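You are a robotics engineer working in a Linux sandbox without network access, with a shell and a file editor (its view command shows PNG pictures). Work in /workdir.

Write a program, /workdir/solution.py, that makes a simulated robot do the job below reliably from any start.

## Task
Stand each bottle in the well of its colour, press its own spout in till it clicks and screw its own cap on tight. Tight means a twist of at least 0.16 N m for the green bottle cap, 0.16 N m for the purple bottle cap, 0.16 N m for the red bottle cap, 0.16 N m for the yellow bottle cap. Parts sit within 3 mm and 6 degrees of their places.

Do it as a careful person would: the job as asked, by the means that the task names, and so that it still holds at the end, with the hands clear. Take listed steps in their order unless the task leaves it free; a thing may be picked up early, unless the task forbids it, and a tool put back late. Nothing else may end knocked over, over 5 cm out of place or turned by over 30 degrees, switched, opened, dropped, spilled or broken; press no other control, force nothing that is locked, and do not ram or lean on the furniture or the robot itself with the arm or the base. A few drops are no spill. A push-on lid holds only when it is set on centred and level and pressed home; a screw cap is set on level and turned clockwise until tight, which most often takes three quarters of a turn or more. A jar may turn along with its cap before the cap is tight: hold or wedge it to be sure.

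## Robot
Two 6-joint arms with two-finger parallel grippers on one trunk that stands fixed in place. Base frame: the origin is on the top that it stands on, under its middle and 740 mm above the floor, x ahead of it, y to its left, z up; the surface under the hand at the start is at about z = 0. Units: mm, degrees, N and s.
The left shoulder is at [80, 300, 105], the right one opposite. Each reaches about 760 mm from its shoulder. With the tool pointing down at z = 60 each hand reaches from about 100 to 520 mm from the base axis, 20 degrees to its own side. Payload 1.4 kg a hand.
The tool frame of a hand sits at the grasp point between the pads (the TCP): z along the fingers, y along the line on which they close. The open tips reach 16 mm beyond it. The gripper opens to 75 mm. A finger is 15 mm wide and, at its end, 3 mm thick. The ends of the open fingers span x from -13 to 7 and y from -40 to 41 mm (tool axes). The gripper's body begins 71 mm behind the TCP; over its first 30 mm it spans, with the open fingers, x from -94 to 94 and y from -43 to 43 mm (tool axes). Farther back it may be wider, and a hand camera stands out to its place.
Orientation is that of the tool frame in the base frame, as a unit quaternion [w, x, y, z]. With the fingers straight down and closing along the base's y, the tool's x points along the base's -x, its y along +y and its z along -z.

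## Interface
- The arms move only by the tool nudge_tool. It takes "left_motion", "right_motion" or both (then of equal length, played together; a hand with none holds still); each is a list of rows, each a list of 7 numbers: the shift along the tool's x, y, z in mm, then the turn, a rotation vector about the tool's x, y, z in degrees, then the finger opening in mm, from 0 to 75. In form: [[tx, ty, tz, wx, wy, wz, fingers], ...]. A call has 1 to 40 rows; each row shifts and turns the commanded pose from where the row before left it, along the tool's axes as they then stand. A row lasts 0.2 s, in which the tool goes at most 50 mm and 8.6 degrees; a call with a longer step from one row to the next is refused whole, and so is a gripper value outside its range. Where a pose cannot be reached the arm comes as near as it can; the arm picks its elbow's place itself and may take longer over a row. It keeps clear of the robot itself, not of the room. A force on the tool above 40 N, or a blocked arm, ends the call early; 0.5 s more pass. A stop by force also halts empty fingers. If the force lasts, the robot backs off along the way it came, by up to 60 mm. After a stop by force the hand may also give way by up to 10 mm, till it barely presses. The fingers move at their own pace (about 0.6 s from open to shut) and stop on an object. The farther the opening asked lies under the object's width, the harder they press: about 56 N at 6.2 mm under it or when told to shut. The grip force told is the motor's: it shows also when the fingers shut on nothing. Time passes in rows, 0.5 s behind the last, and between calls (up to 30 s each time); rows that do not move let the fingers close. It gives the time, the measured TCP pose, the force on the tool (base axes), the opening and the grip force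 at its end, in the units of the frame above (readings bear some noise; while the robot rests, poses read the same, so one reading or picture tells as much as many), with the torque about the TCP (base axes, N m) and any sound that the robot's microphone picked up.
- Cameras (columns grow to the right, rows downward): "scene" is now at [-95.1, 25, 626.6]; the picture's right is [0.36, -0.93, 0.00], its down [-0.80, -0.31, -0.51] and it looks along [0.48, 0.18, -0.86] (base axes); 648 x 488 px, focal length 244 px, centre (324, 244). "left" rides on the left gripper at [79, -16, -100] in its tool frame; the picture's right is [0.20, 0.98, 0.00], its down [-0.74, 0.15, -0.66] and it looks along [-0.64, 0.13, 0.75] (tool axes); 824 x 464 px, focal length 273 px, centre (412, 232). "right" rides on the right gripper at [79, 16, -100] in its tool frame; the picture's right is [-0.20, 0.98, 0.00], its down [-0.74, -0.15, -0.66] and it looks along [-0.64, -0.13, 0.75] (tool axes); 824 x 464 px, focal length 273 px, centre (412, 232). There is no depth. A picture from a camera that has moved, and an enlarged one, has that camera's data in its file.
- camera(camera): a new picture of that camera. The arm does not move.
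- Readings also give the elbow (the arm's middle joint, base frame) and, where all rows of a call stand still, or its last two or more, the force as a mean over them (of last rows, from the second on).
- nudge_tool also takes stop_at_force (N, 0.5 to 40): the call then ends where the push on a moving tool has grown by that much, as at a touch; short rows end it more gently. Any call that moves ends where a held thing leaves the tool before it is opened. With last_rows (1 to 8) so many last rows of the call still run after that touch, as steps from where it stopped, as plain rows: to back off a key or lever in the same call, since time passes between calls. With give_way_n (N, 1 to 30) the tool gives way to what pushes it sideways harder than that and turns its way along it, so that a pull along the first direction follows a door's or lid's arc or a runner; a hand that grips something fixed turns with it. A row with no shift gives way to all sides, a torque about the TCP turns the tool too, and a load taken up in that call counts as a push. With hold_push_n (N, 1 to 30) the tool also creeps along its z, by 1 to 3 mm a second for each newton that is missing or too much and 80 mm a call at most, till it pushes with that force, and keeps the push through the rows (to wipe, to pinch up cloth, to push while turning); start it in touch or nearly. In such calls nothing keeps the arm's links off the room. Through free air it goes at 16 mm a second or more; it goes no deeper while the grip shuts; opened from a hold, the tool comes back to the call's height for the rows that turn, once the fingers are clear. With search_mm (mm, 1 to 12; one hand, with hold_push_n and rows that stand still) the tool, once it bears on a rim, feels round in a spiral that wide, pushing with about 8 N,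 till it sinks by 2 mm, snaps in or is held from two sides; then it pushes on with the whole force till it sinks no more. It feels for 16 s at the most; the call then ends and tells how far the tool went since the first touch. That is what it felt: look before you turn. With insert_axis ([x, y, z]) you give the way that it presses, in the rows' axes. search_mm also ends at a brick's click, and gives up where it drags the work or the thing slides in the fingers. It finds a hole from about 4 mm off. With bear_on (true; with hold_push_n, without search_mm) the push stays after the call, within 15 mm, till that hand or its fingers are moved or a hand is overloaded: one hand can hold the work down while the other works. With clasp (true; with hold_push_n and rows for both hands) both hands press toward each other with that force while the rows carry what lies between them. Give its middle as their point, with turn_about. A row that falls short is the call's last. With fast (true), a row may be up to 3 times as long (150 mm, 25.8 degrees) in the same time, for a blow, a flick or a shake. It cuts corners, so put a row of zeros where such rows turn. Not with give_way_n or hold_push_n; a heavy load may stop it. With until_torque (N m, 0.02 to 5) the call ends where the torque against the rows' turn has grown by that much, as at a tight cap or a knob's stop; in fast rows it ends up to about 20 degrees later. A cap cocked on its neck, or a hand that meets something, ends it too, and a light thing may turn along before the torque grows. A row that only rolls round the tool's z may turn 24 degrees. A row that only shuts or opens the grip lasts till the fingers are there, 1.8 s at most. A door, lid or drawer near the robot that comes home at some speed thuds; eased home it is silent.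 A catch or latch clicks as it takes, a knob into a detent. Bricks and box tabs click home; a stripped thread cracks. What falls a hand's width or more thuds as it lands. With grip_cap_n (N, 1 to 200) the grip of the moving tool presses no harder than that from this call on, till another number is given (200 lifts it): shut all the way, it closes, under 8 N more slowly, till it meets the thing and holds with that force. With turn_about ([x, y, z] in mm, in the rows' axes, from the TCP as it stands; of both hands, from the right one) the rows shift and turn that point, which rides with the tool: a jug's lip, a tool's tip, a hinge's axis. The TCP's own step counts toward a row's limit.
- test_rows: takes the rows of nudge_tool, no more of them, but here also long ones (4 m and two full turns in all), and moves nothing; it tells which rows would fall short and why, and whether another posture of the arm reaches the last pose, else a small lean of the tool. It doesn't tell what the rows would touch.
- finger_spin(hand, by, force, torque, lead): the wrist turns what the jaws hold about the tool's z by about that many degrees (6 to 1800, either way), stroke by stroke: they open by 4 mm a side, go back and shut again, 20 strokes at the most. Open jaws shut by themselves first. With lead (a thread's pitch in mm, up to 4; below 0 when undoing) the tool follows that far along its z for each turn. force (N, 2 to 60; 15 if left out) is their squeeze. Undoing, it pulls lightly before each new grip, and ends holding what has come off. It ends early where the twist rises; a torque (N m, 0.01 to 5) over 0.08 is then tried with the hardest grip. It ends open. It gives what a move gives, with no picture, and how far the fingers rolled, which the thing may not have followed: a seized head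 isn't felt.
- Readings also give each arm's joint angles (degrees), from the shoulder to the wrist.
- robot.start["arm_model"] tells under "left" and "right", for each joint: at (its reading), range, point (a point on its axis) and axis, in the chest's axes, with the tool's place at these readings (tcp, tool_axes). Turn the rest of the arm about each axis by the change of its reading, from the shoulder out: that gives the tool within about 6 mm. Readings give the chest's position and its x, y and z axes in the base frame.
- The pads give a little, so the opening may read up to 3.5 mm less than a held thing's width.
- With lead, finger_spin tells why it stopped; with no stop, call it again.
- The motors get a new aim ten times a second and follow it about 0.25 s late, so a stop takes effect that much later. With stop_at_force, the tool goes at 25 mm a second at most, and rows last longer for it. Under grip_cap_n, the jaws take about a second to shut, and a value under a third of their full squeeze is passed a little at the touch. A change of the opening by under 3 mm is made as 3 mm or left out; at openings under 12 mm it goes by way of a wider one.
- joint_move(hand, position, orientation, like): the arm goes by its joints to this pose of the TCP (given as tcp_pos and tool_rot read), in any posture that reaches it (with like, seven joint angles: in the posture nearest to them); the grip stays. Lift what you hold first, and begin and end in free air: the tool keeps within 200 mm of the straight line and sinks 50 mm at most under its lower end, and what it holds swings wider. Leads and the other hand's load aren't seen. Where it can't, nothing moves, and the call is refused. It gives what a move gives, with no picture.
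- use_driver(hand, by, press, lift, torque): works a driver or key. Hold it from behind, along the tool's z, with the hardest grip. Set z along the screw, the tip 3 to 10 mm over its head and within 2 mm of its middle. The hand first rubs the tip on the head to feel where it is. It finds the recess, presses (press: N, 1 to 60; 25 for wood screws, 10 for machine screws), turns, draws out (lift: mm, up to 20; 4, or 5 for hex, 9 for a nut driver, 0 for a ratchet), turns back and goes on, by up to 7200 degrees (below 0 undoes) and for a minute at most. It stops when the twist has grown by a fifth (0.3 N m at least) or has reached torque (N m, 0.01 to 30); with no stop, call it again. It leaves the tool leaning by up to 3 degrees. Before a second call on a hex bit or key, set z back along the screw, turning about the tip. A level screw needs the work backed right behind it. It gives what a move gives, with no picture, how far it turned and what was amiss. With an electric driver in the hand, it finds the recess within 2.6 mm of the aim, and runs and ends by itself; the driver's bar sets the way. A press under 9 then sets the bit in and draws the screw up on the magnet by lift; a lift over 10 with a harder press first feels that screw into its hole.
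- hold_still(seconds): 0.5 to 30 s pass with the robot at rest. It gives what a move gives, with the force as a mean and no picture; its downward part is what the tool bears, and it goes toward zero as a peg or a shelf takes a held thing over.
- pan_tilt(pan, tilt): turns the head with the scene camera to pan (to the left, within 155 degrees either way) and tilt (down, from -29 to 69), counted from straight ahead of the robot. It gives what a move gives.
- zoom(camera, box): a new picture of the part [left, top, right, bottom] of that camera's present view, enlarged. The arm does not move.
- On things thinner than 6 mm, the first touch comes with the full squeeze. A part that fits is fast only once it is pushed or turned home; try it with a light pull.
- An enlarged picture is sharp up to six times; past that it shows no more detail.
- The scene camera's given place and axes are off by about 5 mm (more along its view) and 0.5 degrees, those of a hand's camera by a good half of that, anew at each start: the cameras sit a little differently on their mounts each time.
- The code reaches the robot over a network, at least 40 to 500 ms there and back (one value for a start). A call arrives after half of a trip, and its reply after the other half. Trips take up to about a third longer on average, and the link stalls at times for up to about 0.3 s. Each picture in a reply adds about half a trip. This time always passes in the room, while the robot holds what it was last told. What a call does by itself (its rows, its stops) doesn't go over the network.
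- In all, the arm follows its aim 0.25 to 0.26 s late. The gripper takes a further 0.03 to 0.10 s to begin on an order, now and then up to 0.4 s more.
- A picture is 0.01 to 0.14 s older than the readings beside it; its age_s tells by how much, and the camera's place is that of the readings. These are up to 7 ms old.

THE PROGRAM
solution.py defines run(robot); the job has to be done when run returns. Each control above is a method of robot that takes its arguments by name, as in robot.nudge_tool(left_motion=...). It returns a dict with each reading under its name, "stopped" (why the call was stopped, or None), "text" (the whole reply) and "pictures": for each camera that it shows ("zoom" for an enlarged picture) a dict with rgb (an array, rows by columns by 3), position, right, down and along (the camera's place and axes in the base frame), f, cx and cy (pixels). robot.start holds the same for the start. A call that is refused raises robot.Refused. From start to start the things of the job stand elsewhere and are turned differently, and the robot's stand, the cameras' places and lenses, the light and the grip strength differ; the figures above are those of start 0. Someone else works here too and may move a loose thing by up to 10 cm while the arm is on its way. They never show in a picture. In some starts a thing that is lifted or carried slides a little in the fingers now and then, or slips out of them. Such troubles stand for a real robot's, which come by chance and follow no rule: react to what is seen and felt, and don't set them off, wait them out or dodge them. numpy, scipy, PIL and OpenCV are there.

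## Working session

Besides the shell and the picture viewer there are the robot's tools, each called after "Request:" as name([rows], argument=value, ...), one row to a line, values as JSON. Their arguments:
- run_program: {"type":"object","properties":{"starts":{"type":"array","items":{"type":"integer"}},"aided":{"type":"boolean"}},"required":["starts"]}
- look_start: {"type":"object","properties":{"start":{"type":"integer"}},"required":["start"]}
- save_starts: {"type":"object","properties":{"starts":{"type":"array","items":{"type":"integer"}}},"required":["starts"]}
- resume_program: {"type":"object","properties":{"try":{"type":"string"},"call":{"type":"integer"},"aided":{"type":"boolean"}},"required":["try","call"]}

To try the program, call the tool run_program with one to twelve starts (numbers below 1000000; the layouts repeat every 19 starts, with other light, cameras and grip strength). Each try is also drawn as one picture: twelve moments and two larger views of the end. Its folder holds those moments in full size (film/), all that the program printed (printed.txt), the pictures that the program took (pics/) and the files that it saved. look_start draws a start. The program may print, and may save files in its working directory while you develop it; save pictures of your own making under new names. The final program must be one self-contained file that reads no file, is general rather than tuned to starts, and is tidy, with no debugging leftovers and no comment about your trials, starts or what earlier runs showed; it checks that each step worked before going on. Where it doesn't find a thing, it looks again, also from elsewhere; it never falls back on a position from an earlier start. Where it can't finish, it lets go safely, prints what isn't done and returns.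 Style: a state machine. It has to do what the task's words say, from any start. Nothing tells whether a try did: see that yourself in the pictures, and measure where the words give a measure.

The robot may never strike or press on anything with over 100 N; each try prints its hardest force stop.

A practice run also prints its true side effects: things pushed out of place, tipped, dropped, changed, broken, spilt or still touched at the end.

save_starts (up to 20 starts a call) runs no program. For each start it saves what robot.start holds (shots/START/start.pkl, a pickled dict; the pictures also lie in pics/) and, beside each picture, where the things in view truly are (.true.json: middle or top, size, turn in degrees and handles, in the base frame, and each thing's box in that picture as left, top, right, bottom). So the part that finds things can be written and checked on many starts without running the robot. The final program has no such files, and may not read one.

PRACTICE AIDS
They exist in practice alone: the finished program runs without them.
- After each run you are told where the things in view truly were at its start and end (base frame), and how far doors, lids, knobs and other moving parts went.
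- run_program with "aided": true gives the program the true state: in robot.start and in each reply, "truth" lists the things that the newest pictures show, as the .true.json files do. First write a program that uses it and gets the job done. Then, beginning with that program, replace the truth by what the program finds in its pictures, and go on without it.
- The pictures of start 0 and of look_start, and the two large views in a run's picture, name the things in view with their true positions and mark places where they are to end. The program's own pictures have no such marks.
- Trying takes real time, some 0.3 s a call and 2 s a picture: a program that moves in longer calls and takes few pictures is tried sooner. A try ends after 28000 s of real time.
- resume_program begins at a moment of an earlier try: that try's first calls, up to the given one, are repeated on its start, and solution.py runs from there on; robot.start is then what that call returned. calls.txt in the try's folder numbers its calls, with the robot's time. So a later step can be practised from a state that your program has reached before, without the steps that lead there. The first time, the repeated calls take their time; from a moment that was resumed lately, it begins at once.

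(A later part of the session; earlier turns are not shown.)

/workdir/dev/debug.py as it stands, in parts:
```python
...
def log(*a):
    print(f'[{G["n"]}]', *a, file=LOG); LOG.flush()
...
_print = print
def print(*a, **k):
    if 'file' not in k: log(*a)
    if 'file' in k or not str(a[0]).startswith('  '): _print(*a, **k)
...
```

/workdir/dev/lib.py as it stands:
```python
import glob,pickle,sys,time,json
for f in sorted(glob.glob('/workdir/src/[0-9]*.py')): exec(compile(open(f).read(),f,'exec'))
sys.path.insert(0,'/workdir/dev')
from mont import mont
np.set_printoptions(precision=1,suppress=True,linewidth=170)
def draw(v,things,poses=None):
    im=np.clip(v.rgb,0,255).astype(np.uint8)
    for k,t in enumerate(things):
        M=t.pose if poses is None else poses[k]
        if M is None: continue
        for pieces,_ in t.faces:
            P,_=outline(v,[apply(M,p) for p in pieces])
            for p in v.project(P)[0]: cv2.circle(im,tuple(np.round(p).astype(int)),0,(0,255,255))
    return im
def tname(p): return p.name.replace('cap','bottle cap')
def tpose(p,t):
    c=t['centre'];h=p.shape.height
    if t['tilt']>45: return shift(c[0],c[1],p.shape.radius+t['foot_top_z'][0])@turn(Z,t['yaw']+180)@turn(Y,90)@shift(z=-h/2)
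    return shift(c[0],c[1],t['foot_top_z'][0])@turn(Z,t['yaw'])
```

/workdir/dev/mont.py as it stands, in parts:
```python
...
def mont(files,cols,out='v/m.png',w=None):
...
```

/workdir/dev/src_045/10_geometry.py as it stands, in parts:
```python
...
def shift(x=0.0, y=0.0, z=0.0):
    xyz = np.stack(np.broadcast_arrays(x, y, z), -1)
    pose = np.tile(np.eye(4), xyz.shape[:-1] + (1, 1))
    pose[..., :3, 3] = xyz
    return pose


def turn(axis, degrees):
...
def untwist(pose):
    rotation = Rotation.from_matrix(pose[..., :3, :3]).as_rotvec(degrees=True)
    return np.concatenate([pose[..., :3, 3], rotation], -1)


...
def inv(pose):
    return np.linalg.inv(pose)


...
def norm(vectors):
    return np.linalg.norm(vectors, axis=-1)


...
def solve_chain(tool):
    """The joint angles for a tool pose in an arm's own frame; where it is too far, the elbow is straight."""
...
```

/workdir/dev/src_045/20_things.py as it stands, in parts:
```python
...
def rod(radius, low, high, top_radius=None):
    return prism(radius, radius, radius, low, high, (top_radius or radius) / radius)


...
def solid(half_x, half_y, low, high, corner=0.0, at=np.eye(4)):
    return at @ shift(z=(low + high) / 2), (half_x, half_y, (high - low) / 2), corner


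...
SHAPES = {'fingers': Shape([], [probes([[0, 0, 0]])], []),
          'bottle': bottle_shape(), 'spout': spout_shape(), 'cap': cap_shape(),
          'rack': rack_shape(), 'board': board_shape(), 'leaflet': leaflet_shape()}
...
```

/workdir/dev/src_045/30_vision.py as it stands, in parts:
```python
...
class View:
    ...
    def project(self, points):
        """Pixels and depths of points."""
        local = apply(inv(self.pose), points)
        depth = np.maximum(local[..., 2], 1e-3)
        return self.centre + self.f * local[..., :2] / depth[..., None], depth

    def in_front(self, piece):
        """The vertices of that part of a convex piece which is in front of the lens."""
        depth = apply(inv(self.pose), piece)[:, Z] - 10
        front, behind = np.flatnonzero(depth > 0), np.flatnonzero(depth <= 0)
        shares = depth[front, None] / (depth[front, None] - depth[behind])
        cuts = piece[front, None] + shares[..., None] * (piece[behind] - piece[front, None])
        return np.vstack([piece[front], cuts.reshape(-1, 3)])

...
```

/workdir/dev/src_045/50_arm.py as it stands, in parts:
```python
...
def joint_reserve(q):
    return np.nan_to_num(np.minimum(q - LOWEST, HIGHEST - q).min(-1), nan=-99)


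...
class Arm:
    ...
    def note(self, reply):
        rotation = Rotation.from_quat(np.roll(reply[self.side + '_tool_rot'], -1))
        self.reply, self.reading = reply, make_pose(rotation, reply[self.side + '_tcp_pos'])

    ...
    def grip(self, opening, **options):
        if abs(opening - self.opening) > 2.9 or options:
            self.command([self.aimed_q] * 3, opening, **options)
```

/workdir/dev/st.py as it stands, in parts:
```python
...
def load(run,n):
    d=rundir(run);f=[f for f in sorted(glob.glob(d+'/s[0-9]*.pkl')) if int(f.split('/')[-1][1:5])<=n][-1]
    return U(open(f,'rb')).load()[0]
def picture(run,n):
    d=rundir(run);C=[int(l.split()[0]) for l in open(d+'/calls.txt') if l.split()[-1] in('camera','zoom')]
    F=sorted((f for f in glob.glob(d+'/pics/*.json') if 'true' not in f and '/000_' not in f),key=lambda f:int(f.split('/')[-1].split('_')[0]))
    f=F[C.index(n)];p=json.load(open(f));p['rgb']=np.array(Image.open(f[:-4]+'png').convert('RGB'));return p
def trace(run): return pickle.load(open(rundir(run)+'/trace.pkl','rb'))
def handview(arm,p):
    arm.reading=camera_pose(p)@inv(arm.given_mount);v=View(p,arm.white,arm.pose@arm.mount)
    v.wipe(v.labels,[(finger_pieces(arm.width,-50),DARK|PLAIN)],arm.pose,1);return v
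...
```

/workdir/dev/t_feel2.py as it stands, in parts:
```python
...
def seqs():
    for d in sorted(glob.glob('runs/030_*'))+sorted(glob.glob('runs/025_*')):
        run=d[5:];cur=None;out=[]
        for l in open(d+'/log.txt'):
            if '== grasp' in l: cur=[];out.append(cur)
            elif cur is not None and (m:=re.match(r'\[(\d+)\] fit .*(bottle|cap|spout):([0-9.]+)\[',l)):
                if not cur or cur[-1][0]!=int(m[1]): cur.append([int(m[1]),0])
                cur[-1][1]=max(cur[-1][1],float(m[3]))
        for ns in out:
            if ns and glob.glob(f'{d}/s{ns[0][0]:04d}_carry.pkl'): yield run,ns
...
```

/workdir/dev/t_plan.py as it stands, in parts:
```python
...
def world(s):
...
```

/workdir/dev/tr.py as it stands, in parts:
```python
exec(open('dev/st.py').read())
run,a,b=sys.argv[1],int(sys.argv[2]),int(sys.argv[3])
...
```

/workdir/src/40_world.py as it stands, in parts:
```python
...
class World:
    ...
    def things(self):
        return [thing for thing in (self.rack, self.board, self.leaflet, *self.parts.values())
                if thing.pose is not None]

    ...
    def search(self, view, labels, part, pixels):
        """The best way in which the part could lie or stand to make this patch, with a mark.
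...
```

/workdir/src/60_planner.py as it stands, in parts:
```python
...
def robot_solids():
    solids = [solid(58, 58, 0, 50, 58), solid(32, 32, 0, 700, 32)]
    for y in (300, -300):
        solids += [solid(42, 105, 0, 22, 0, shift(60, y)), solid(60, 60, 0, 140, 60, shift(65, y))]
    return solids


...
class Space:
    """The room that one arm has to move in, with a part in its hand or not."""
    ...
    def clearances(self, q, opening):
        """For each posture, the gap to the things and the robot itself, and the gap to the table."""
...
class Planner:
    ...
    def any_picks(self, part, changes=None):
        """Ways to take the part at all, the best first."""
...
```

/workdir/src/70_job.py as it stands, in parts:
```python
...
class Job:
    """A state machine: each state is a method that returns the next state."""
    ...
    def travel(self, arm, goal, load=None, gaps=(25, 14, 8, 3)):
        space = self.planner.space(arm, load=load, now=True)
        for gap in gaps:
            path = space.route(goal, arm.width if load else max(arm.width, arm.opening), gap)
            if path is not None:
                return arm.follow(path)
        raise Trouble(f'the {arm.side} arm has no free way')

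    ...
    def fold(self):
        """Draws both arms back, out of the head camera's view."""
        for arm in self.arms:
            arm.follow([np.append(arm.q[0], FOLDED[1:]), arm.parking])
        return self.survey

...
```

View /workdir/v/m.png

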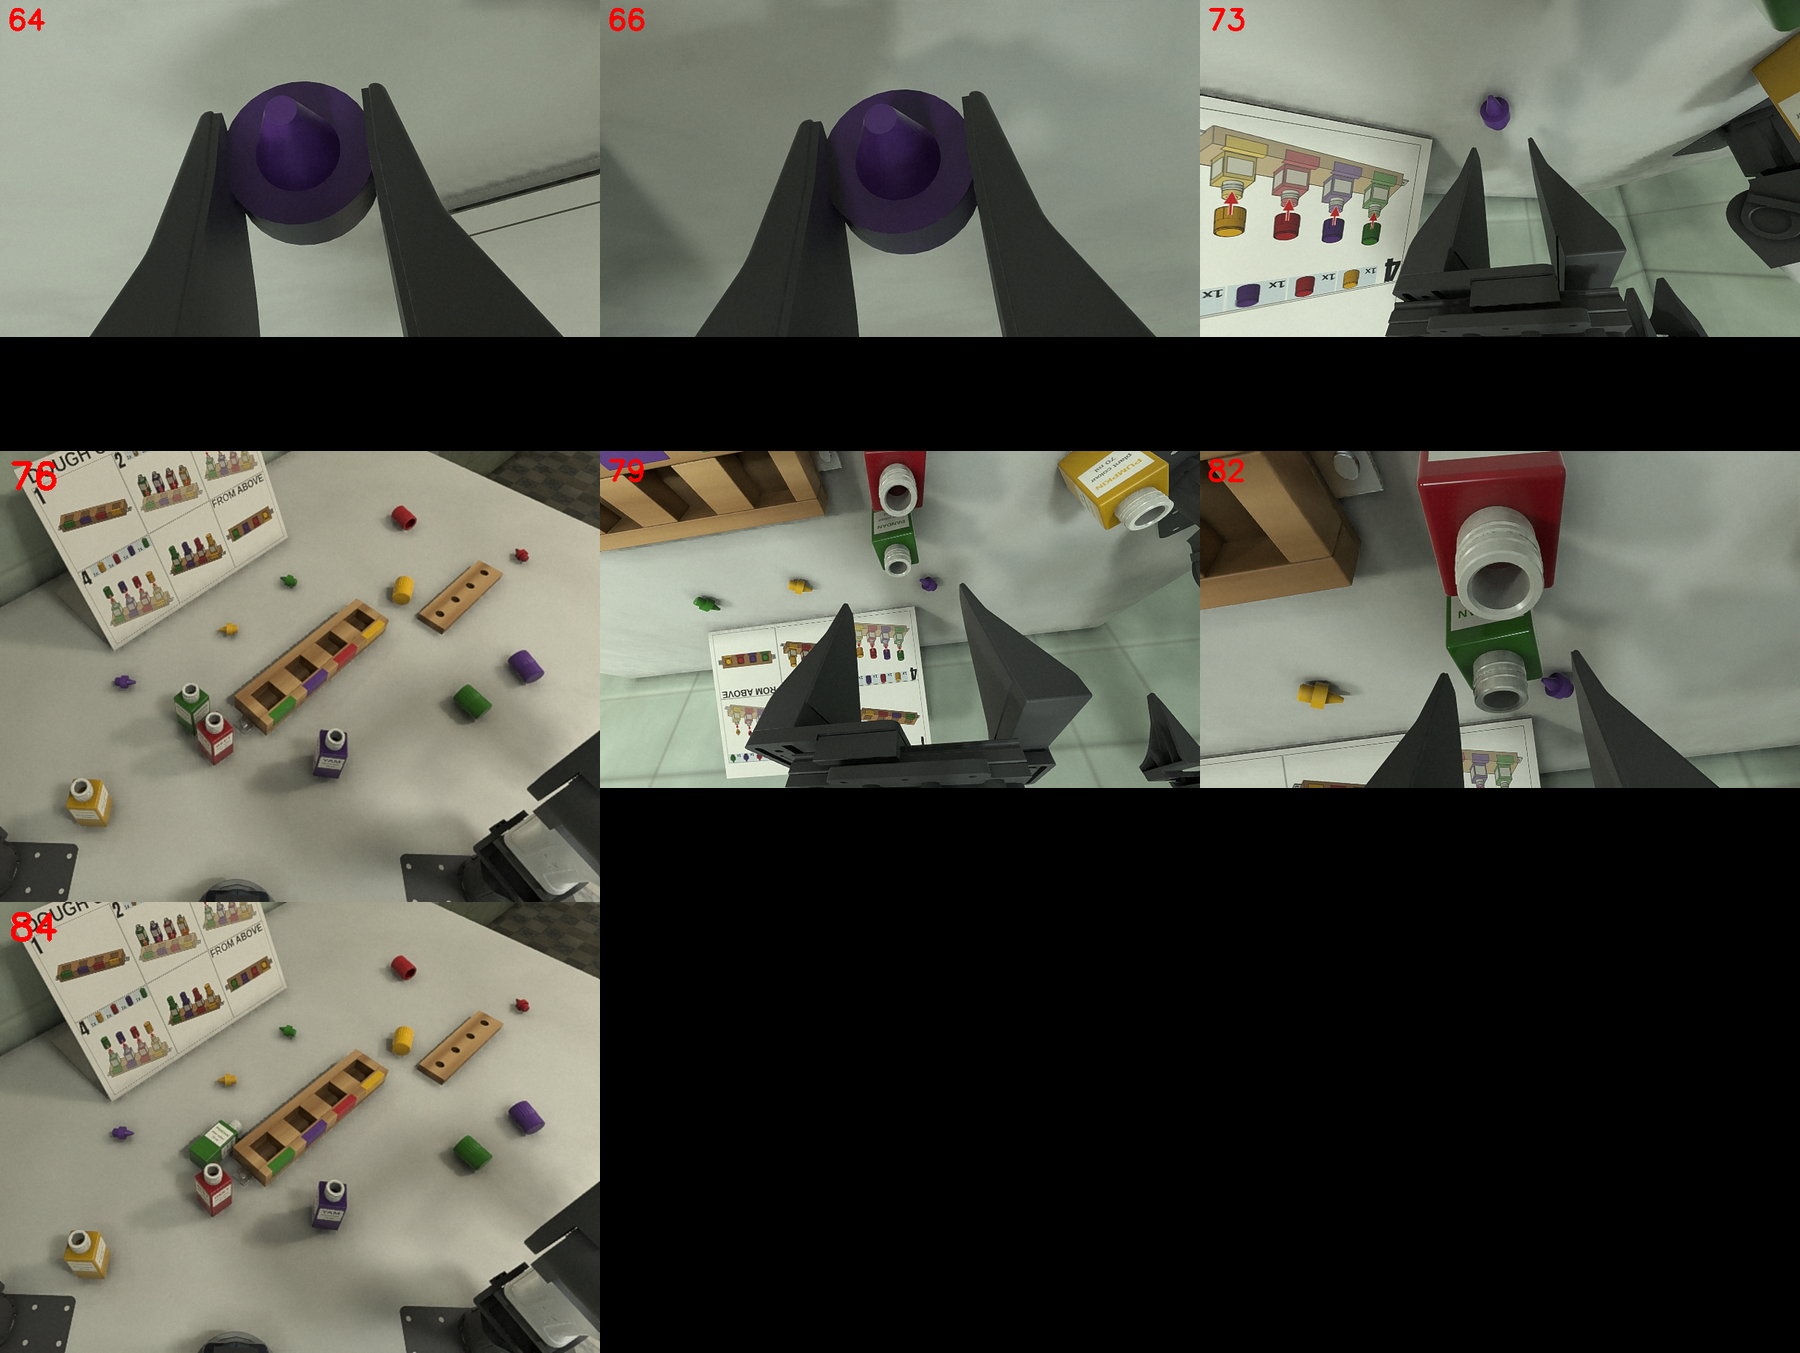

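```bash
cd /workdir && cat > dev/lg.py <<'EOF'
import sys,glob,re
d=glob.glob(f'/workdir/runs/{sys.argv[1]}*')[0];a,b=int(sys.argv[2]),int(sys.argv[3]);W=int(sys.argv[4]) if len(sys.argv)>4 else 150
last=None;acc=[]
def flush():
    global acc
    if acc: print(f'[{last}] inhand',acc[0][0],' '.join(x[1] for x in acc[:4]),f'+{len(acc)-4} max {max(float(x[1]) for x in acc[4:])}' if len(acc)>4 else '')
    acc=[]
for l in open(d+'/log.txt'):
    m=re.match(r'\[(\d+)\]',l)
    if not m or not a<=int(m[1])<=b: continue
    h=re.search(r'\[0\. 0\. 0\.\] (\w+ \w+):([\d.]+)\[',l)
    if h:
        if last!=m[1]: flush()
        last=m[1];acc.append((h[1],h[2]));continue
    flush()
    if re.search(r'\]   (in|twist|step|home) ',l): continue
    print(re.sub(r'fit \[.*?\] \[.*?\]','fit',l.rstrip())[:W])
flush()
EOF
cat > dev/t_slips.py <<'EOF'
exec(open('dev/st.py').read())
import re
for d in sorted(glob.glob('runs/0[234]*')):
    try: L=open(d+'/log.txt').read();T=pickle.load(open(d+'/trace.pkl','rb'))
    except Exception: continue
    for n,h,kw,r in T:
        if r['stopped'] and 'left the tool' in r['stopped']:
            pre=[l for l in L.splitlines() if '== grasp' in l and int(l[1:l.index(']')])<=n]
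            if not pre: continue
            g=pre[-1].split();name=' '.join(g[3:5]);after=[l for l in L.splitlines() if l.startswith('[') and ('found '+name in l) and int(l[1:l.index(']')])>n]
            st=[l for l in L.splitlines() if '==' in l and int(l[1:l.index(']')])<n][-1].split()[2]
            at=np.array(r[h+'_tcp_pos']);f=np.array([float(x) for x in re.search(r'\[([-\d. ]+)\] tilt',after[0])[1].split()]) if after else None
            print(d[5:],n,st,name,r['stopped'].split('(')[0][11:],len(kw[h+'_motion']),'hand',at.round(),'found',None if f is None else (f.round(),round(norm((f-at)[:2]))),[x for x in g if x[0]=='w'])
EOF
python dev/t_slips.py | cut -c1-200
```

```text
022_start6 609 screw red spout row 21  28 hand [335.  51. 125.] found None ['w20.4']
022_start6 623 screw red spout row 20  28 hand [337.  51. 125.] found None ['w20.4']
022_start6 909 screw purple cap row 23  28 hand [446. 161. 121.] found None ['w32']
023_start0 971 screw red cap row 23  26 hand [390. 106. 115.] found None ['w32']
023_start1 951 screw purple cap row 21  22 hand [449. 160. 113.] found None ['w32']
023_start1 959 screw purple cap row 4  5 hand [456. 185. 115.] found None ['w32']
023_start1 971 screw purple cap row 8  22 hand [460. 176. 116.] found None ['w32']
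023_start16 1693 screw red cap row 26  26 hand [296. 293. 118.] found None ['w32']
023_start3 746 screw yellow cap row 20  26 hand [388.  78. 121.] found None ['w32']
025_start27 800 screw green cap row 18  22 hand [323. -48. 116.] found None ['w32']
025_start35 605 screw green cap row 22  26 hand [308. 457. 119.] found None ['w32']
030_start38 648 screw yellow cap row 24  26 hand [331.  50. 118.] found None ['w32']
030_start38 832 screw red cap row 23  26 hand [388. 102. 115.] found None ['w32']
030_start46 736 screw yellow cap row 20  22 hand [ 473. -208.  115.] found None ['w32']
030_start52 935 screw yellow cap row 16  22 hand [ 474. -192.  123.] found None ['w32']
037_start116 734 screw red cap row 23  26 hand [ 417. -298.  113.] found None ['w32']
037_start129 813 screw yellow cap row 26  26 hand [295.  18. 115.] found None ['w32']
038_start6 61 carry red bottle row 5  17 hand [566. 282. 141.] found (array([523., 297.,  18.]), 45) ['w36']
044_start14 894 screw red cap row 23  26 hand [ 421. -145.  120.] found None ['w32']
044_start14 906 screw red cap row 4  5 hand [ 419. -115.  122.] found None ['w32']
044_start15 144 carry red bottle row 5  16 hand [481.  66. 140.] found (array([500., 156.,  18.]), 92) ['w36']
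045_start141 973 screw red cap row 5  5 hand [ 422. -131.  117.] found None ['w32']
045_start141 980 screw red cap row 12  22 hand [ 418. -136.  115.] found None ['w32']
045_start145 603 screw yellow cap row 19  26 hand [307.  17. 121.] found None ['w32']
045_start148 917 screw yellow cap row 18  26 hand [309.  19. 119.] found None ['w32']
045_start149 714 screw purple cap row 22  26 hand [304. 384. 117.] found None ['w32']
045_start150 518 screw red cap row 18  26 hand [403. 107. 119.] found None ['w32']
046_start152 641 screw red cap row 20  26 hand [398. 103. 118.] found None ['w32']
046_start155 637 screw purple cap row 19  22 hand [490. 187. 124.] found None ['w32']
046_start155 723 screw yellow cap row 21  26 hand [386.  79. 123.] found None ['w32']
046_start156 261 carry yellow bottle row 4  11 hand [403.  28. 116.] found (array([428.,  29.,  18.]), 25) ['w36']
046_start157 744 screw red cap row 23  26 hand [291.  34. 123.] found None ['w32']
046_start160 949 carry red cap row 6  40 hand [ 708. -211.   96.] found (array([ 792., -204.,   16.]), 85) ['w32']
046_start168 593 screw purple cap row 25  26 hand [303. 375. 116.] found None ['w32']
046_start168 908 screw red cap row 19  26 hand [305. 303. 116.] found None ['w32']
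```

```bash
cd /workdir && cat dev/x_grid.py | head -30; tail -25 dev/debug.py; cat > dev/x_foot.py <<'EOF'

def run(robot):
    job = Job(robot); job.fold()
    arm = job.arms[0]
    for name, rot, z, az in (('down_y', turn(Y, 180), 22, 50), ('down_x', turn(Z, 90) @ turn(Y, 180), 22, 50), ('lean_a', turn(Z, 90) @ turn(Y, 180 + 30), 22, 50),
                         ('lean_b', turn(Z, 90) @ turn(Y, 180 - 30), 22, 50), ('lean_c', turn(Z, -90) @ turn(Y, 180 + 30), 22, 50), ('lean_d', turn(Z, -90) @ turn(Y, 180 - 30), 22, 50),
                         ('roll_a', turn(X, 25) @ turn(Y, 180), 22, 50), ('roll_b', turn(X, -25) @ turn(Y, 180), 22, 50), ('roll_c', turn(X, -25) @ turn(Y, 180), 22, 90), ('roll_d', turn(X, -25) @ turn(Z, 180) @ turn(Y, 180), 22, 90)):
        for op in (20,):
            poses = np.array([turn(Z, az - 90) @ shift(0, r, z) @ rot for r in np.arange(140, 50, -3.0)])
            q = solve_chain(inv(arm.base) @ poses)
            ok = joint_reserve(q) > -3
            sp = Space(job.world, arm, [])
            if not ok[5:20].all(): _print(name, 'unreach', joint_reserve(q)[::4].round()); continue
            g = sp.clearances(q[ok], op)[0]
            pre = np.array([arm.aim, shift(z=100) @ poses[0]])
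            all_ = np.concatenate([pre, poses[ok]])
            rows = np.column_stack([untwist(inv(all_[:-1]) @ all_[1:]), np.full(len(all_) - 1, op)]).tolist()
            r = robot.test_rows(left_motion=rows)
            radii = np.arange(140, 50, -3.0)[ok]
            _print(name, 'model zero at r', radii[g < 0][:1], 'row', np.flatnonzero(g < 0)[:1] + 2, r['text'][:500].replace('\n', ' | '))
EOF
python build.py --extra dev/x_foot.py
```

```text
def _fit2(self):
    arm, part = self.move.arm, self.move.part
    seat=self.world.seat(part)
    base=seat @ self.spin @ inv(part.held)
    across=base[:3,Y]*[1,1,0]; across/=norm(across); fw=np.cross([0,0,1],across); fw*=np.sign(fw@base[:3,Z])
    F=np.eye(4); F[:3,0]=fw; F[:3,1]=np.cross([0,0,1],fw)
    def frame():
        M=F.copy(); M[:3,3]=self.world.seat(part)[:3,3]+[0,0,8]; return M
    def tool(a,s,z,t=0):
        M=frame()
        return M@shift(a,s,z)@turn(Y,t)@inv(M)@shift(z=8)@self.world.seat(part)@self.spin@inv(part.held)
    def est(): return (inv(frame())@arm.pose@part.held)[:3,3]
    for rise in (10,4):
        arm.slide(tool(0,0,rise,0)); arm.settle(tool(0,0,rise,0),1.5,3); self.look(arm)
    arm.settle(tool(0,0,3),0.5)
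    for v in 'ABC':
        c=np.zeros(2); out=[]
        for s in (-0.5,-2,1):
            for a in (-6,-4,-2,0,2):
                A,S=a+c[0],s+c[1]
                z=np.array([6,6,6,6,4,2,0,-2,-4,-5]); 
                arm.move(np.vstack([arm.joints(shift(z=[4,8])@arm.pose),arm.joints(tool(A+0*z,S+0*z,z))])+arm.bias); e0=est()
                c+=0.4*([a,s]-e0[:2])
                k=np.arange(30); sz=np.sin(np.linspace(0.3,3,30))
                if v=='A': ang=k*np.pi/3.5; path=tool(A+6*sz*np.sin(ang),S+6*sz*np.cos(ang),-5+0*sz)
                if v=='B': ang=k*np.pi/3.5; path=tool(A+6*sz*np.sin(ang),S+6*sz*np.cos(ang),np.where(k%3==0,1,-9))
                if v=='C': ang=k*np.pi/2; path=tool(A+7*sz*np.sin(ang),S+9*sz*np.sin(ang*0.37),-6+0*sz)
                arm.move(arm.joints(np.vstack([path,[tool(A,S,-9)]*2]))+arm.bias); e1=est()
                print('  peck',v,a,s,e0,e1,'IN' if e1[2]<-2.5 else '')
_print = print
def print(*a, **k):
    if 'file' not in k: log(*a)
    if 'file' in k or not str(a[0]).startswith('  '): _print(*a, **k)
def run(robot):
    G['rob'] = r = Rob(robot)
    try:
        if RESUME:
            import io
            job, name, G['n'] = U(io.BytesIO(zlib.decompress(base64.b64decode(RESUME)))).load()
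            r.start = dict(robot.start, pictures={k: dict(rgb=np.zeros(s, np.uint8), f=f) for k, (s, f) in CAMS.items()})
            G['job'] = job
            for t in (job.world.rack, job.world.board, job.world.leaflet, *job.world.parts.values()):
                t.shape = SHAPES[t.kind]
            for a in job.arms:
                if not hasattr(a, 'first_q'): a.first_q = np.array([0, 25, -16, 81, 0, 0.]); a.calibrations = 1
            if not hasattr(job, 'part'): job.part = job.move.part
            G['head'] = r.start['head pan, tilt'] = robot.start.get('head pan, tilt')
            state = getattr(job, FIRST or name)
            while state: state = job.step(state)
        else:
            G['job'] = job = Job(r); job.run()
    except Exception: _print(traceback.format_exc()[-1500:]); log(traceback.format_exc())
    pickle.dump(G.get('trace'), open('trace.pkl', 'wb'))
    _print('calls', G['n'], 'done', ''.join(p.colour[0] + p.kind[0] + ' ' for p in G['job'].world.parts.values() if p.done))
```

Request:
run_program(starts=[5])

```text
start 5: the program ran to its end; ended at 9 s after 9 calls; force stops 0; side effects: none; picture: runs/047_start5/film.png
truly, at the start (base frame, mm): green bottle middle [452.0, 63.0, 44.0], turned -134.0 degrees; purple bottle middle [286.0, 209.0, 44.0], turned -109.0 degrees; red bottle middle [496.0, 171.0, 44.0], turned 20.0 degrees; yellow bottle middle [423.0, 273.0, 44.0], turned 84.0 degrees; green spout middle [10.0, 89.0, 11.0], turned -82.0 degrees; green bottle cap middle [223.0, 138.0, 16.0], turned -180.0 degrees; purple spout middle [284.0, -332.0, 11.0], turned 55.0 degrees; purple bottle cap middle [473.0, -40.0, 16.0], turned 62.0 degrees; red spout middle [186.0, 84.0, 11.0], turned 60.0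 degrees; red bottle cap middle [346.0, -65.0, 16.0], turned 161.0 degrees; yellow spout middle [432.0, -114.0, 11.0], turned -156.0 degrees; yellow bottle cap middle [280.0, -205.0, 16.0], turned -52.0 degrees; bottle leaflet middle [541.0, -208.0, 133.0], turned -138.0 degrees; spout board middle [34.0, -119.0, 8.0], turned -135.0 degrees
truly, at the end (base frame, mm): green bottle middle [452.0, 63.0, 44.0], turned -134.0 degrees; purple bottle middle [286.0, 209.0, 44.0], turned -109.0 degrees; red bottle middle [496.0, 171.0, 44.0], turned 20.0 degrees; yellow bottle middle [423.0, 273.0, 44.0], turned 84.0 degrees; green spout middle [10.0, 89.0, 11.0], turned -82.0 degrees; green bottle cap middle [223.0, 138.0, 16.0], turned -180.0 degrees; purple spout middle [284.0, -332.0, 11.0], turned 55.0 degrees; purple bottle cap middle [473.0, -40.0, 16.0], turned 62.0 degrees; red spout middle [186.0, 84.0, 11.0], turned 60.0 degrees; red bottle cap middle [346.0, -65.0, 16.0], turned 161.0 degrees; yellow spout middle [432.0, -114.0, 11.0], turned -156.0 degrees; yellow bottle cap middle [280.0, -205.0, 16.0], turned -52.0 degrees; spout board middle [34.0, -119.0, 8.0], turned -135.0 degrees
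down_y model zero at r [95.] row [17] left hand would fall short: row 1, 2, 3, 4, 5, 6, 7, 8, 9, 10, 11, 12, 13, 14, 15, 16, 17, 18, 19, 20, 21, 22, 23, 24, 25, 26, 27, 28, 29, 30, 31 (row 1: joint 4 at its end (1 is at the shoulder); short by 277.0 mm and 74.0 degrees; no clear posture reaches the last pose from here)
down_x unreach [ -5.  -8. -11. -14. -17. -20. -22. -24.]
lean_a model zero at r [110.] row [12] left hand would fall short: row 1, 2, 3, 4, 5, 6, 7, 8, 9, 10, 11, 12, 13, 14, 15, 16, 17, 18, 19, 20, 21, 22 (row 1: joint 4 at its end (1 is at the shoulder); short by 311.0 mm and 40.0 degrees; another posture of the arm reaches the last pose)
lean_b unreach [-29. -31. -32. -34. -35. -36. -38. -39.]
lean_c model zero at r [140.] row [2] left hand would fall short: row 1, 2, 3, 4, 5, 6, 7, 8, 9, 10, 11, 12, 13, 14, 15, 16, 17, 18, 19, 20, 21, 22, 23, 24, 25, 26, 27, 28, 29, 30, 31 (row 1: joint 4 at its end (1 is at the shoulder); short by 272.0 mm and 127.0 degrees; no clear posture reaches the last pose from here)
lean_d model zero at r [92.] row [18] left hand would fall short: row 1, 2, 3, 4, 5, 6, 7, 8, 9, 10, 11, 12, 13, 14, 15, 16, 17, 18, 19, 20, 21, 22, 23, 24, 25, 26, 27, 28, 29, 30, 31 (row 1: joint 4 at its end (1 is at the shoulder); short by 310.0 mm and 144.0 degrees; no clear posture reaches the last pose from here; it does with the tool turned by [-23.0, 19.0, 0.0] degrees about the base axes)
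roll_a model zero at r [140.] row [2] left hand would fall short: row 1, 2, 3, 4, 5, 6, 7, 8, 9, 10, 11, 12, 13, 14, 15, 16, 17, 18, 19, 20, 21, 22, 23, 24, 25, 26, 27, 28, 29, 30, 31 (row 1: joint 4 at its end (1 is at the shoulder); short by 263.0 mm and 69.0 degrees; no clear posture reaches the last pose from here)
roll_b model zero at r [86.] row [20] left hand would fall short: row 1, 2, 3, 4, 5, 6, 7, 8, 9, 10, 11, 12, 13, 14, 15, 16, 17, 18, 19, 20, 21, 22, 23, 24, 25, 26, 27, 28, 29, 30, 31 (row 1: joint 4 at its end (1 is at the shoulder); short by 303.0 mm and 85.0 degrees; no clear posture reaches the last pose from here)
roll_c unreach [-23. -18. -14.  -9.  -5.  -1.   3.   7.]
roll_d model zero at r [86.] row [20] left hand would fall short: row 1, 2, 3, 4, 5, 6, 7, 8, 9, 10, 11, 12, 13, 14, 15, 16, 17, 18, 19, 20, 21, 22, 23, 24, 25, 26, 27, 28, 29, 30, 31 (row 1: joint 4 at its end (1 is at the shoulder); short by 313.0 mm and 109.0 degrees; no clear posture reaches the last pose from here)
```

```bash
cd /workdir && cat > dev/x_foot.py <<'EOF'

def run(robot):
    job = Job(robot); job.fold()
    arm = job.arms[0]
    for name, rot, z, az in (('down_y', turn(Y, 180), 22, 50), ('lean_a', turn(Z, 90) @ turn(Y, 180 + 30), 22, 50),
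                         ('lean_d', turn(Z, -90) @ turn(Y, 180 - 30), 22, 50),
                         ('roll_b', turn(X, -25) @ turn(Y, 180), 22, 50), ('roll_d', turn(X, -25) @ turn(Z, 180) @ turn(Y, 180), 22, 90)):
        for op in (20,):
            radii = np.arange(140, 50, -3.0)
            poses = np.array([turn(Z, az - 90) @ shift(0, r, z) @ rot for r in radii])
            q = solve_chain(inv(arm.base) @ poses)
            ok = joint_reserve(q) > -3
            sp = Space(job.world, arm, [])
            poses, q, radii = poses[ok], q[ok], radii[ok]
            g = sp.clearances(q, op)[0]
            try:
                arm.grip(op)
                job.travel(arm, solve_chain(inv(arm.base) @ shift(z=25) @ poses[0]))
            except Exception as e:
                _print(name, e); continue
            all_ = np.concatenate([[arm.aim], poses])
            rows = np.column_stack([untwist(inv(all_[:-1]) @ all_[1:]), np.full(len(all_) - 1, op)]).tolist()
            r = robot.test_rows(left_motion=rows)
            _print(name, 'model zero at r', radii[g < 0][:1], 'row', np.flatnonzero(g < 0)[:1] + 1, 'of', len(rows), r['text'][:300].replace('\n', ' | '))
EOF
python build.py --extra dev/x_foot.py
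```

```text
(no output)
```

Request:
run_program(starts=[5])

```text
start 5: the program ran to its end; ended at 31 s after 11 calls; force stops 0; side effects: none; picture: runs/048_start5/film.png
truly, at the start (base frame, mm): green bottle middle [452.0, 63.0, 44.0], turned -134.0 degrees; purple bottle middle [286.0, 209.0, 44.0], turned -109.0 degrees; red bottle middle [496.0, 171.0, 44.0], turned 20.0 degrees; yellow bottle middle [423.0, 273.0, 44.0], turned 84.0 degrees; green spout middle [10.0, 89.0, 11.0], turned -82.0 degrees; green bottle cap middle [223.0, 138.0, 16.0], turned -180.0 degrees; purple spout middle [284.0, -332.0, 11.0], turned 55.0 degrees; purple bottle cap middle [473.0, -40.0, 16.0], turned 62.0 degrees; red spout middle [186.0, 84.0, 11.0], turned 60.0 degrees; red bottle cap middle [346.0, -65.0, 16.0], turned 161.0 degrees; yellow spout middle [432.0, -114.0, 11.0], turned -156.0 degrees; yellow bottle cap middle [280.0, -205.0, 16.0], turned -52.0 degrees; bottle leaflet middle [541.0, -208.0, 133.0], turned -138.0 degrees; spout board middle [34.0, -119.0, 8.0], turned -135.0 degrees
truly, at the end (base frame, mm): green bottle middle [452.0, 63.0, 44.0], turned -134.0 degrees; red bottle middle [496.0, 171.0, 44.0], turned 20.0 degrees; yellow bottle middle [423.0, 273.0, 44.0], turned 84.0 degrees; green spout middle [10.0, 89.0, 11.0], turned -82.0 degrees; purple spout middle [284.0, -332.0, 11.0], turned 55.0 degrees; purple bottle cap middle [473.0, -40.0, 16.0], turned 62.0 degrees; red bottle cap middle [346.0, -65.0, 16.0], turned 161.0 degrees; yellow spout middle [432.0, -114.0, 11.0], turned -156.0 degrees; yellow bottle cap middle [280.0, -205.0, 16.0], turned -52.0 degrees; spout board middle [34.0,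 -119.0, 8.0], turned -135.0 degrees
down_y model zero at r [95.] row [16] of 30 left hand would fall short: row 23, 24, 27, 29 (row 23: the arm would meet the robot's body; short by 4.0 mm and 0.0 degrees; no clear posture reaches the last pose from here)
lean_a model zero at r [110.] row [11] of 21 every row is in reach
lean_d model zero at r [92.] row [17] of 30 left hand would fall short: row 27, 29 (row 27: the arm would meet the robot's body; short by 4.0 mm and 0.0 degrees; no clear posture reaches the last pose from here)
roll_b model zero at r [86.] row [19] of 30 left hand would fall short: row 27, 29 (row 27: the arm would meet the robot's body; short by 4.0 mm and 0.0 degrees; no clear posture reaches the last pose from here)
roll_d the left arm has no free way
```

```bash
cd /workdir && cat > /tmp/t.py <<'EOF'
exec(open('dev/st.py').read())
job=load('046_start157',326);arm=job.arms[0];arm.errors*=0
S=robot_solids()
for name, rot, z, az in (('down_y', turn(Y, 180), 22, 50), ('lean_a', turn(Z, 90) @ turn(Y, 180 + 30), 22, 50),('lean_d', turn(Z, -90) @ turn(Y, 180 - 30), 22, 50),('roll_b', turn(X, -25) @ turn(Y, 180), 22, 50)):
    radii=np.arange(140,40,-1.0);poses=np.array([turn(Z, az - 90) @ shift(0, r, z) @ rot for r in radii]);q=solve_chain(inv(arm.base)@poses)
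    sp=Space(World(),arm,[]);out=[]
    for s in S[:2]:
        sp.solids=[s];g=sp.clearances(q,20)[0];out.append(radii[g<0][:1])
    print(name,'contact foot, mast',out)
EOF
python /tmp/t.py; cat dev/t_plan.py | head -30; python - <<'EOF'
from PIL import Image
import glob
print(glob.glob('/workdir/runs/046_start157/film/*')[:20])
EOF
```

```text
down_y contact foot, mast [array([82.]), array([83.])]
lean_a contact foot, mast [array([70.]), array([66.])]
lean_d contact foot, mast [array([75.]), array([80.])]
roll_b contact foot, mast [array([76.]), array([50.])]
exec(open('dev/lib.py').read())
import os
class Rob:
    def __init__(s,n): s.start=pickle.load(open(f'shots/{n}/start.pkl','rb'))
def setq(a,q):
    M=a.base@chain(np.array(q,float))[3];a.reply={a.side+'_tcp_pos':M[:3,3],a.side+'_tool_rot':np.roll(Rotation.from_matrix(M[:3,:3]).as_quat(),1),a.side+'_grip_width':75};a.aim=a.reading=M
def world(s):
    f=f'data/w{s}.pkl';d=pickle.load(open(f'data/m{s}.pkl','rb'))
    if not os.path.exists(f):
        p=stitch(d['tiles']);v=View(p,white_of(d['full']['rgb']),camera_pose(p));w=World();w.find_fixtures(v);w.update(v)
        e=np.median([p.middle-d['truth'][tname(p)]['centre'] for p in w.parts.values() if p.pose is not None and tname(p) in d['truth']],0)
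        P={t.name:shift(-e[0],-e[1])@t.pose for t in w.things()}
        P.update({p.name:tpose(p,d['truth'][tname(p)]) for p in w.parts.values() if tname(p) in d['truth']});pickle.dump(P,open(f,'wb'))
    P=pickle.load(open(f,'rb'));w=World()
    for t in (w.rack,w.board,w.leaflet,*w.parts.values()): t.pose=P.get(t.name)
    w.wells={c:shift(x,0,WELL_FLOOR) for c,x in zip(COLOURS,WELL_X)}
    r=Rob(s);arms=[Arm(r,h) for h in('left','right')]
    for a in arms: setq(a,[58*a.sign,-20,12,82,0,0])
    return w,arms
if __name__=='__main__':
  for s in map(int,sys.argv[1:]):
    t0=time.time();w,arms=world(s);out=[]
    for kind,z in(('bottle',0),('spout',NECK_TOP-PLUG_LENGTH+3),('cap',CAP_SEAT+8)):
        todo=[w.parts[kind,c] for c in COLOURS]
        while todo:
            R=[]
            for p in todo:
                T=w.rack.pose@w.wells[p.colour]@shift(z=z)
                for a,o in(arms,arms[::-1]):
                    sp=Space(w,a,o,[p]+[w.parts[k,p.colour] for k in('bottle','spout')]*0);H=HOLDS[kind]
['/workdir/runs/046_start157/film/07_758s.png', '/workdir/runs/046_start157/film/03_173s.png', '/workdir/runs/046_start157/film/09_1234s.png', '/workdir/runs/046_start157/film/10_1450s.png', '/workdir/runs/046_start157/film/01_49s.png', '/workdir/runs/046_start157/film/00_0s.png', '/workdir/runs/046_start157/film/04_252s.png', '/workdir/runs/046_start157/film/05_349s.png', '/workdir/runs/046_start157/film/02_97s.png', '/workdir/runs/046_start157/film/11_1639s.png', '/workdir/runs/046_start157/film/06_503s.png', '/workdir/runs/046_start157/film/08_999s.png']
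```

```bash
cd /workdir && cat > /tmp/t.py <<'EOF'
exec(open('dev/st.py').read())
ims=[]
for n,side,box,k in ((362,0,(300,0,560,300),3),(330,1,(220,0,560,200),2.6),(353,1,(220,0,560,200),2.6),(365,0,(200,200,720,464),1.7)):
    job=load('046_start157',n);arm=job.arms[side];v=handview(arm,picture('046_start157',n))
    im=np.clip(255*(v.rgb/255)**0.6,0,255).astype(np.uint8)[box[1]:box[3],box[0]:box[2]];im=cv2.resize(im,None,fx=k,fy=k,interpolation=cv2.INTER_CUBIC)
    for piece in (rod(58,0,50),rod(32,50,100),rod(32,100,200)):
        P=v.project(v.in_front(piece))[0];h=cv2.convexHull(((P-box[:2])*k).astype(np.int32));cv2.polylines(im,[h],True,(0,255,255),1)
    ims.append(im)
mont(ims,2,w=800)
EOF
python /tmp/t.py
```

```text
(no output)
```

View /workdir/v/m.png

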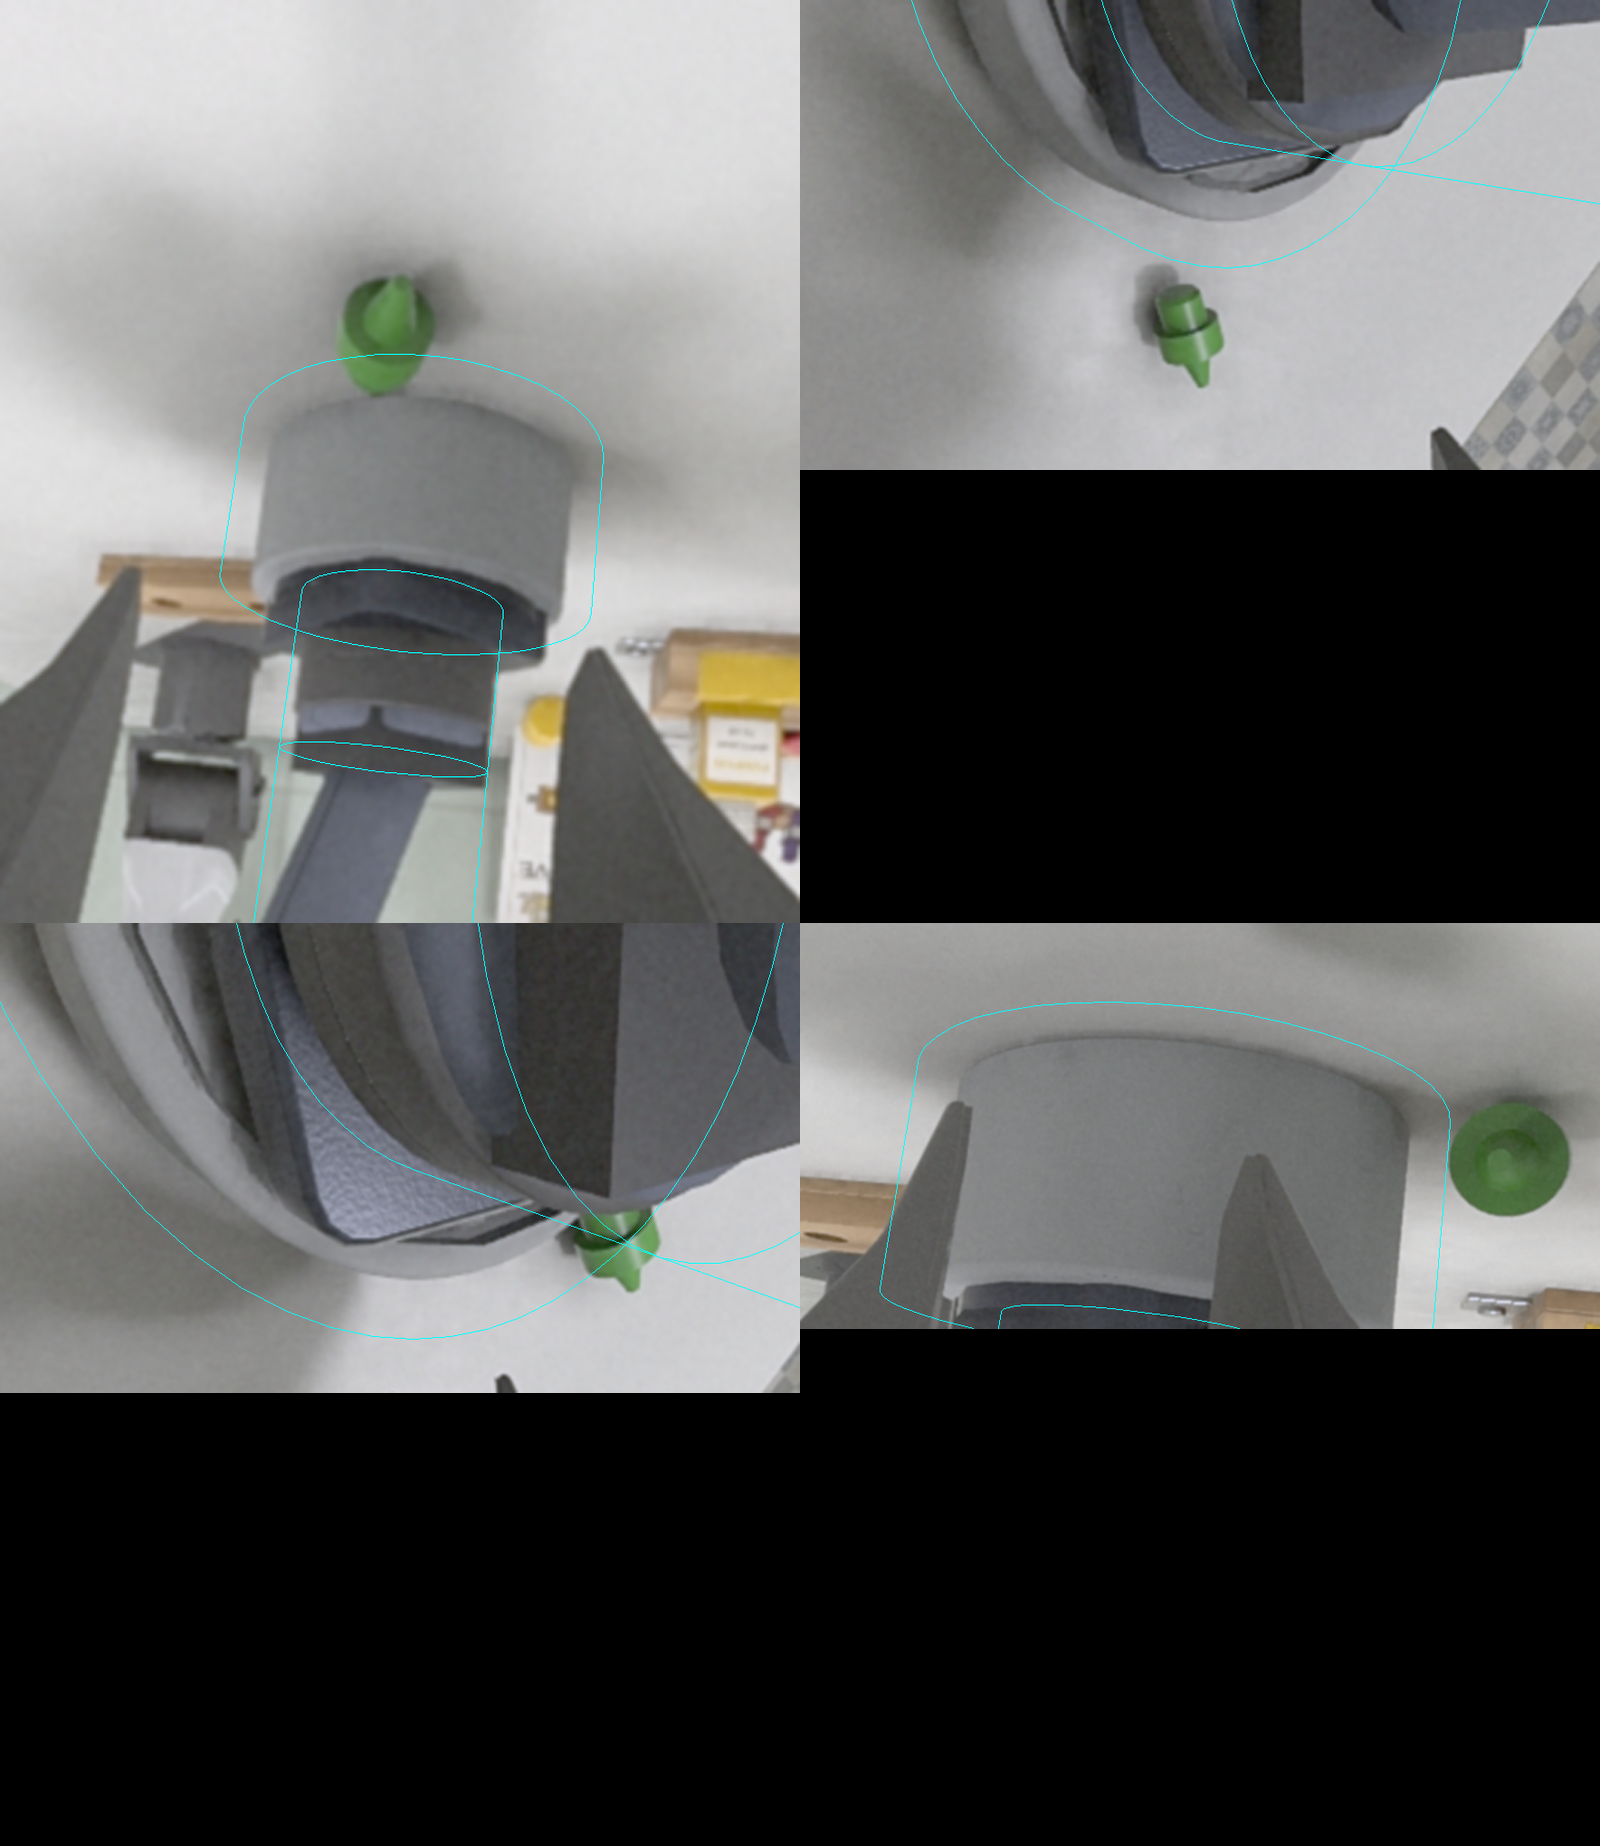

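```bash
cd /workdir && cat > /tmp/t.py <<'EOF'
exec(open('dev/st.py').read())
job=load('046_start157',326);pl=job.planner;p=job.world.parts['spout','green'];P0=p.pose
for t in job.world.things(): t.shape=SHAPES[t.kind]
print(p.middle,P0[:3,2].round(2))
base=robot_solids()[2:]
V={'old':robot_solids()[:2],'foot':[solid(50,50,0,62,50),solid(32,32,0,700,32)],
   'lean':[solid(50,50,0,62,50),solid(32,32,0,108,32),solid(20,20,0,600,20,shift(z=100)@turn(Y,-12))]}
for k,S in V.items():
    robot_solids=lambda:S+base
    out=[]
    for d in ((0,0),(-3,0),(-3,-6),(3,-6),(-3,6),(-9,0),(20,-22),(25,-28)):
        p.pose=shift(*d)@P0;m=pl.any_picks(p)
        out.append(f'{m[0].arm.side[0]}{m[0].cost:.0f} w{m[0].hold.width} o{m[0].opening:.0f}' if m else 'none')
    print(k,out)
EOF
python /tmp/t.py
```

```text
[10.8 88.3 10.2] [-0.1  1.  -0. ]
old ['r17 w13.5 o20', 'r17 w13.5 o20', 'l29 w20.4 o36', 'l30 w20.4 o36', 'l12 w32 o39', 'l24 w20.4 o36', 'none', 'none']
foot ['l9 w32 o39', 'l10 w32 o39', 'r14 w13.5 o20', 'l14 w32 o39', 'l8 w32 o46', 'l12 w32 o39', 'none', 'none']
lean ['l9 w32 o39', 'l10 w32 o39', 'r14 w13.5 o20', 'l14 w32 o39', 'l8 w32 o46', 'l12 w32 o39', 'none', 'none']
```

```bash
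cd /workdir && cat > dev/t_gstat.py <<'EOF'
import glob,re,collections,sys
S=collections.defaultdict(lambda:[0,0,[]])
for d in sorted(glob.glob('runs/0[3-9]*')):
    try: L=[l for l in open(d+'/log.txt') if '] == ' in l]
    except Exception: continue
    for a,b in zip(L,L[1:]):
        m=re.search(r'== grasp \w+ (\w+) \w+ (stage)? ?cost ([\d.]+) w([\d.]+) o([\d.]+)',a)
        if m:
            k=(m[1],float(m[4]),round(float(m[5])-float(m[4])));S[k][0]+=1
            if 'carry' not in b: S[k][1]+=1;S[k][2].append(d[5:].replace('start','')+':'+a[1:a.index(']')]+f'({m[3]})')
for k in sorted(S): print(k,*S[k][:2],' '.join(S[k][2]))
EOF
python dev/t_gstat.py
```

```text
('bottle', 21.5, 14) 26 3 034_61:211(19.4) 034_99:205(19.4) 046_159:194(4.9)
('bottle', 21.5, 24) 4 3 045_149:227(10.7) 045_149:250(9.3) 045_149:269(10.5)
('bottle', 23.0, 14) 5 1 032_61:215(21.0)
('bottle', 23.0, 16) 1 1 031_42:209(15.8)
('bottle', 36.0, 7) 1 0 
('bottle', 36.0, 14) 300 0 
('bottle', 36.0, 16) 1 0 
('bottle', 36.0, 24) 7 1 045_149:193(13.5)
('cap', 32.0, 7) 3 0 
('cap', 32.0, 14) 273 0 
('cap', 32.0, 16) 2 1 030_48:811(15.0)
('cap', 32.0, 24) 25 0 
('cap', 44.0, 14) 12 0 
('cap', 44.0, 16) 3 0 
('cap', 44.0, 24) 1 0 
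('spout', 10.0, 7) 6 0 
('spout', 13.5, 7) 2 2 044_5:385(13.2) 046_157:333(22.1)
('spout', 13.5, 14) 1 0 
('spout', 20.4, 14) 322 2 030_50:390(7.7) 038_6:375(5.5)
('spout', 20.4, 16) 30 0 
('spout', 20.4, 24) 3 0 
('spout', 32.0, 7) 1 0 
('spout', 32.0, 14) 12 0 
('spout', 32.0, 16) 5 1 044_15:548(10.6)
```

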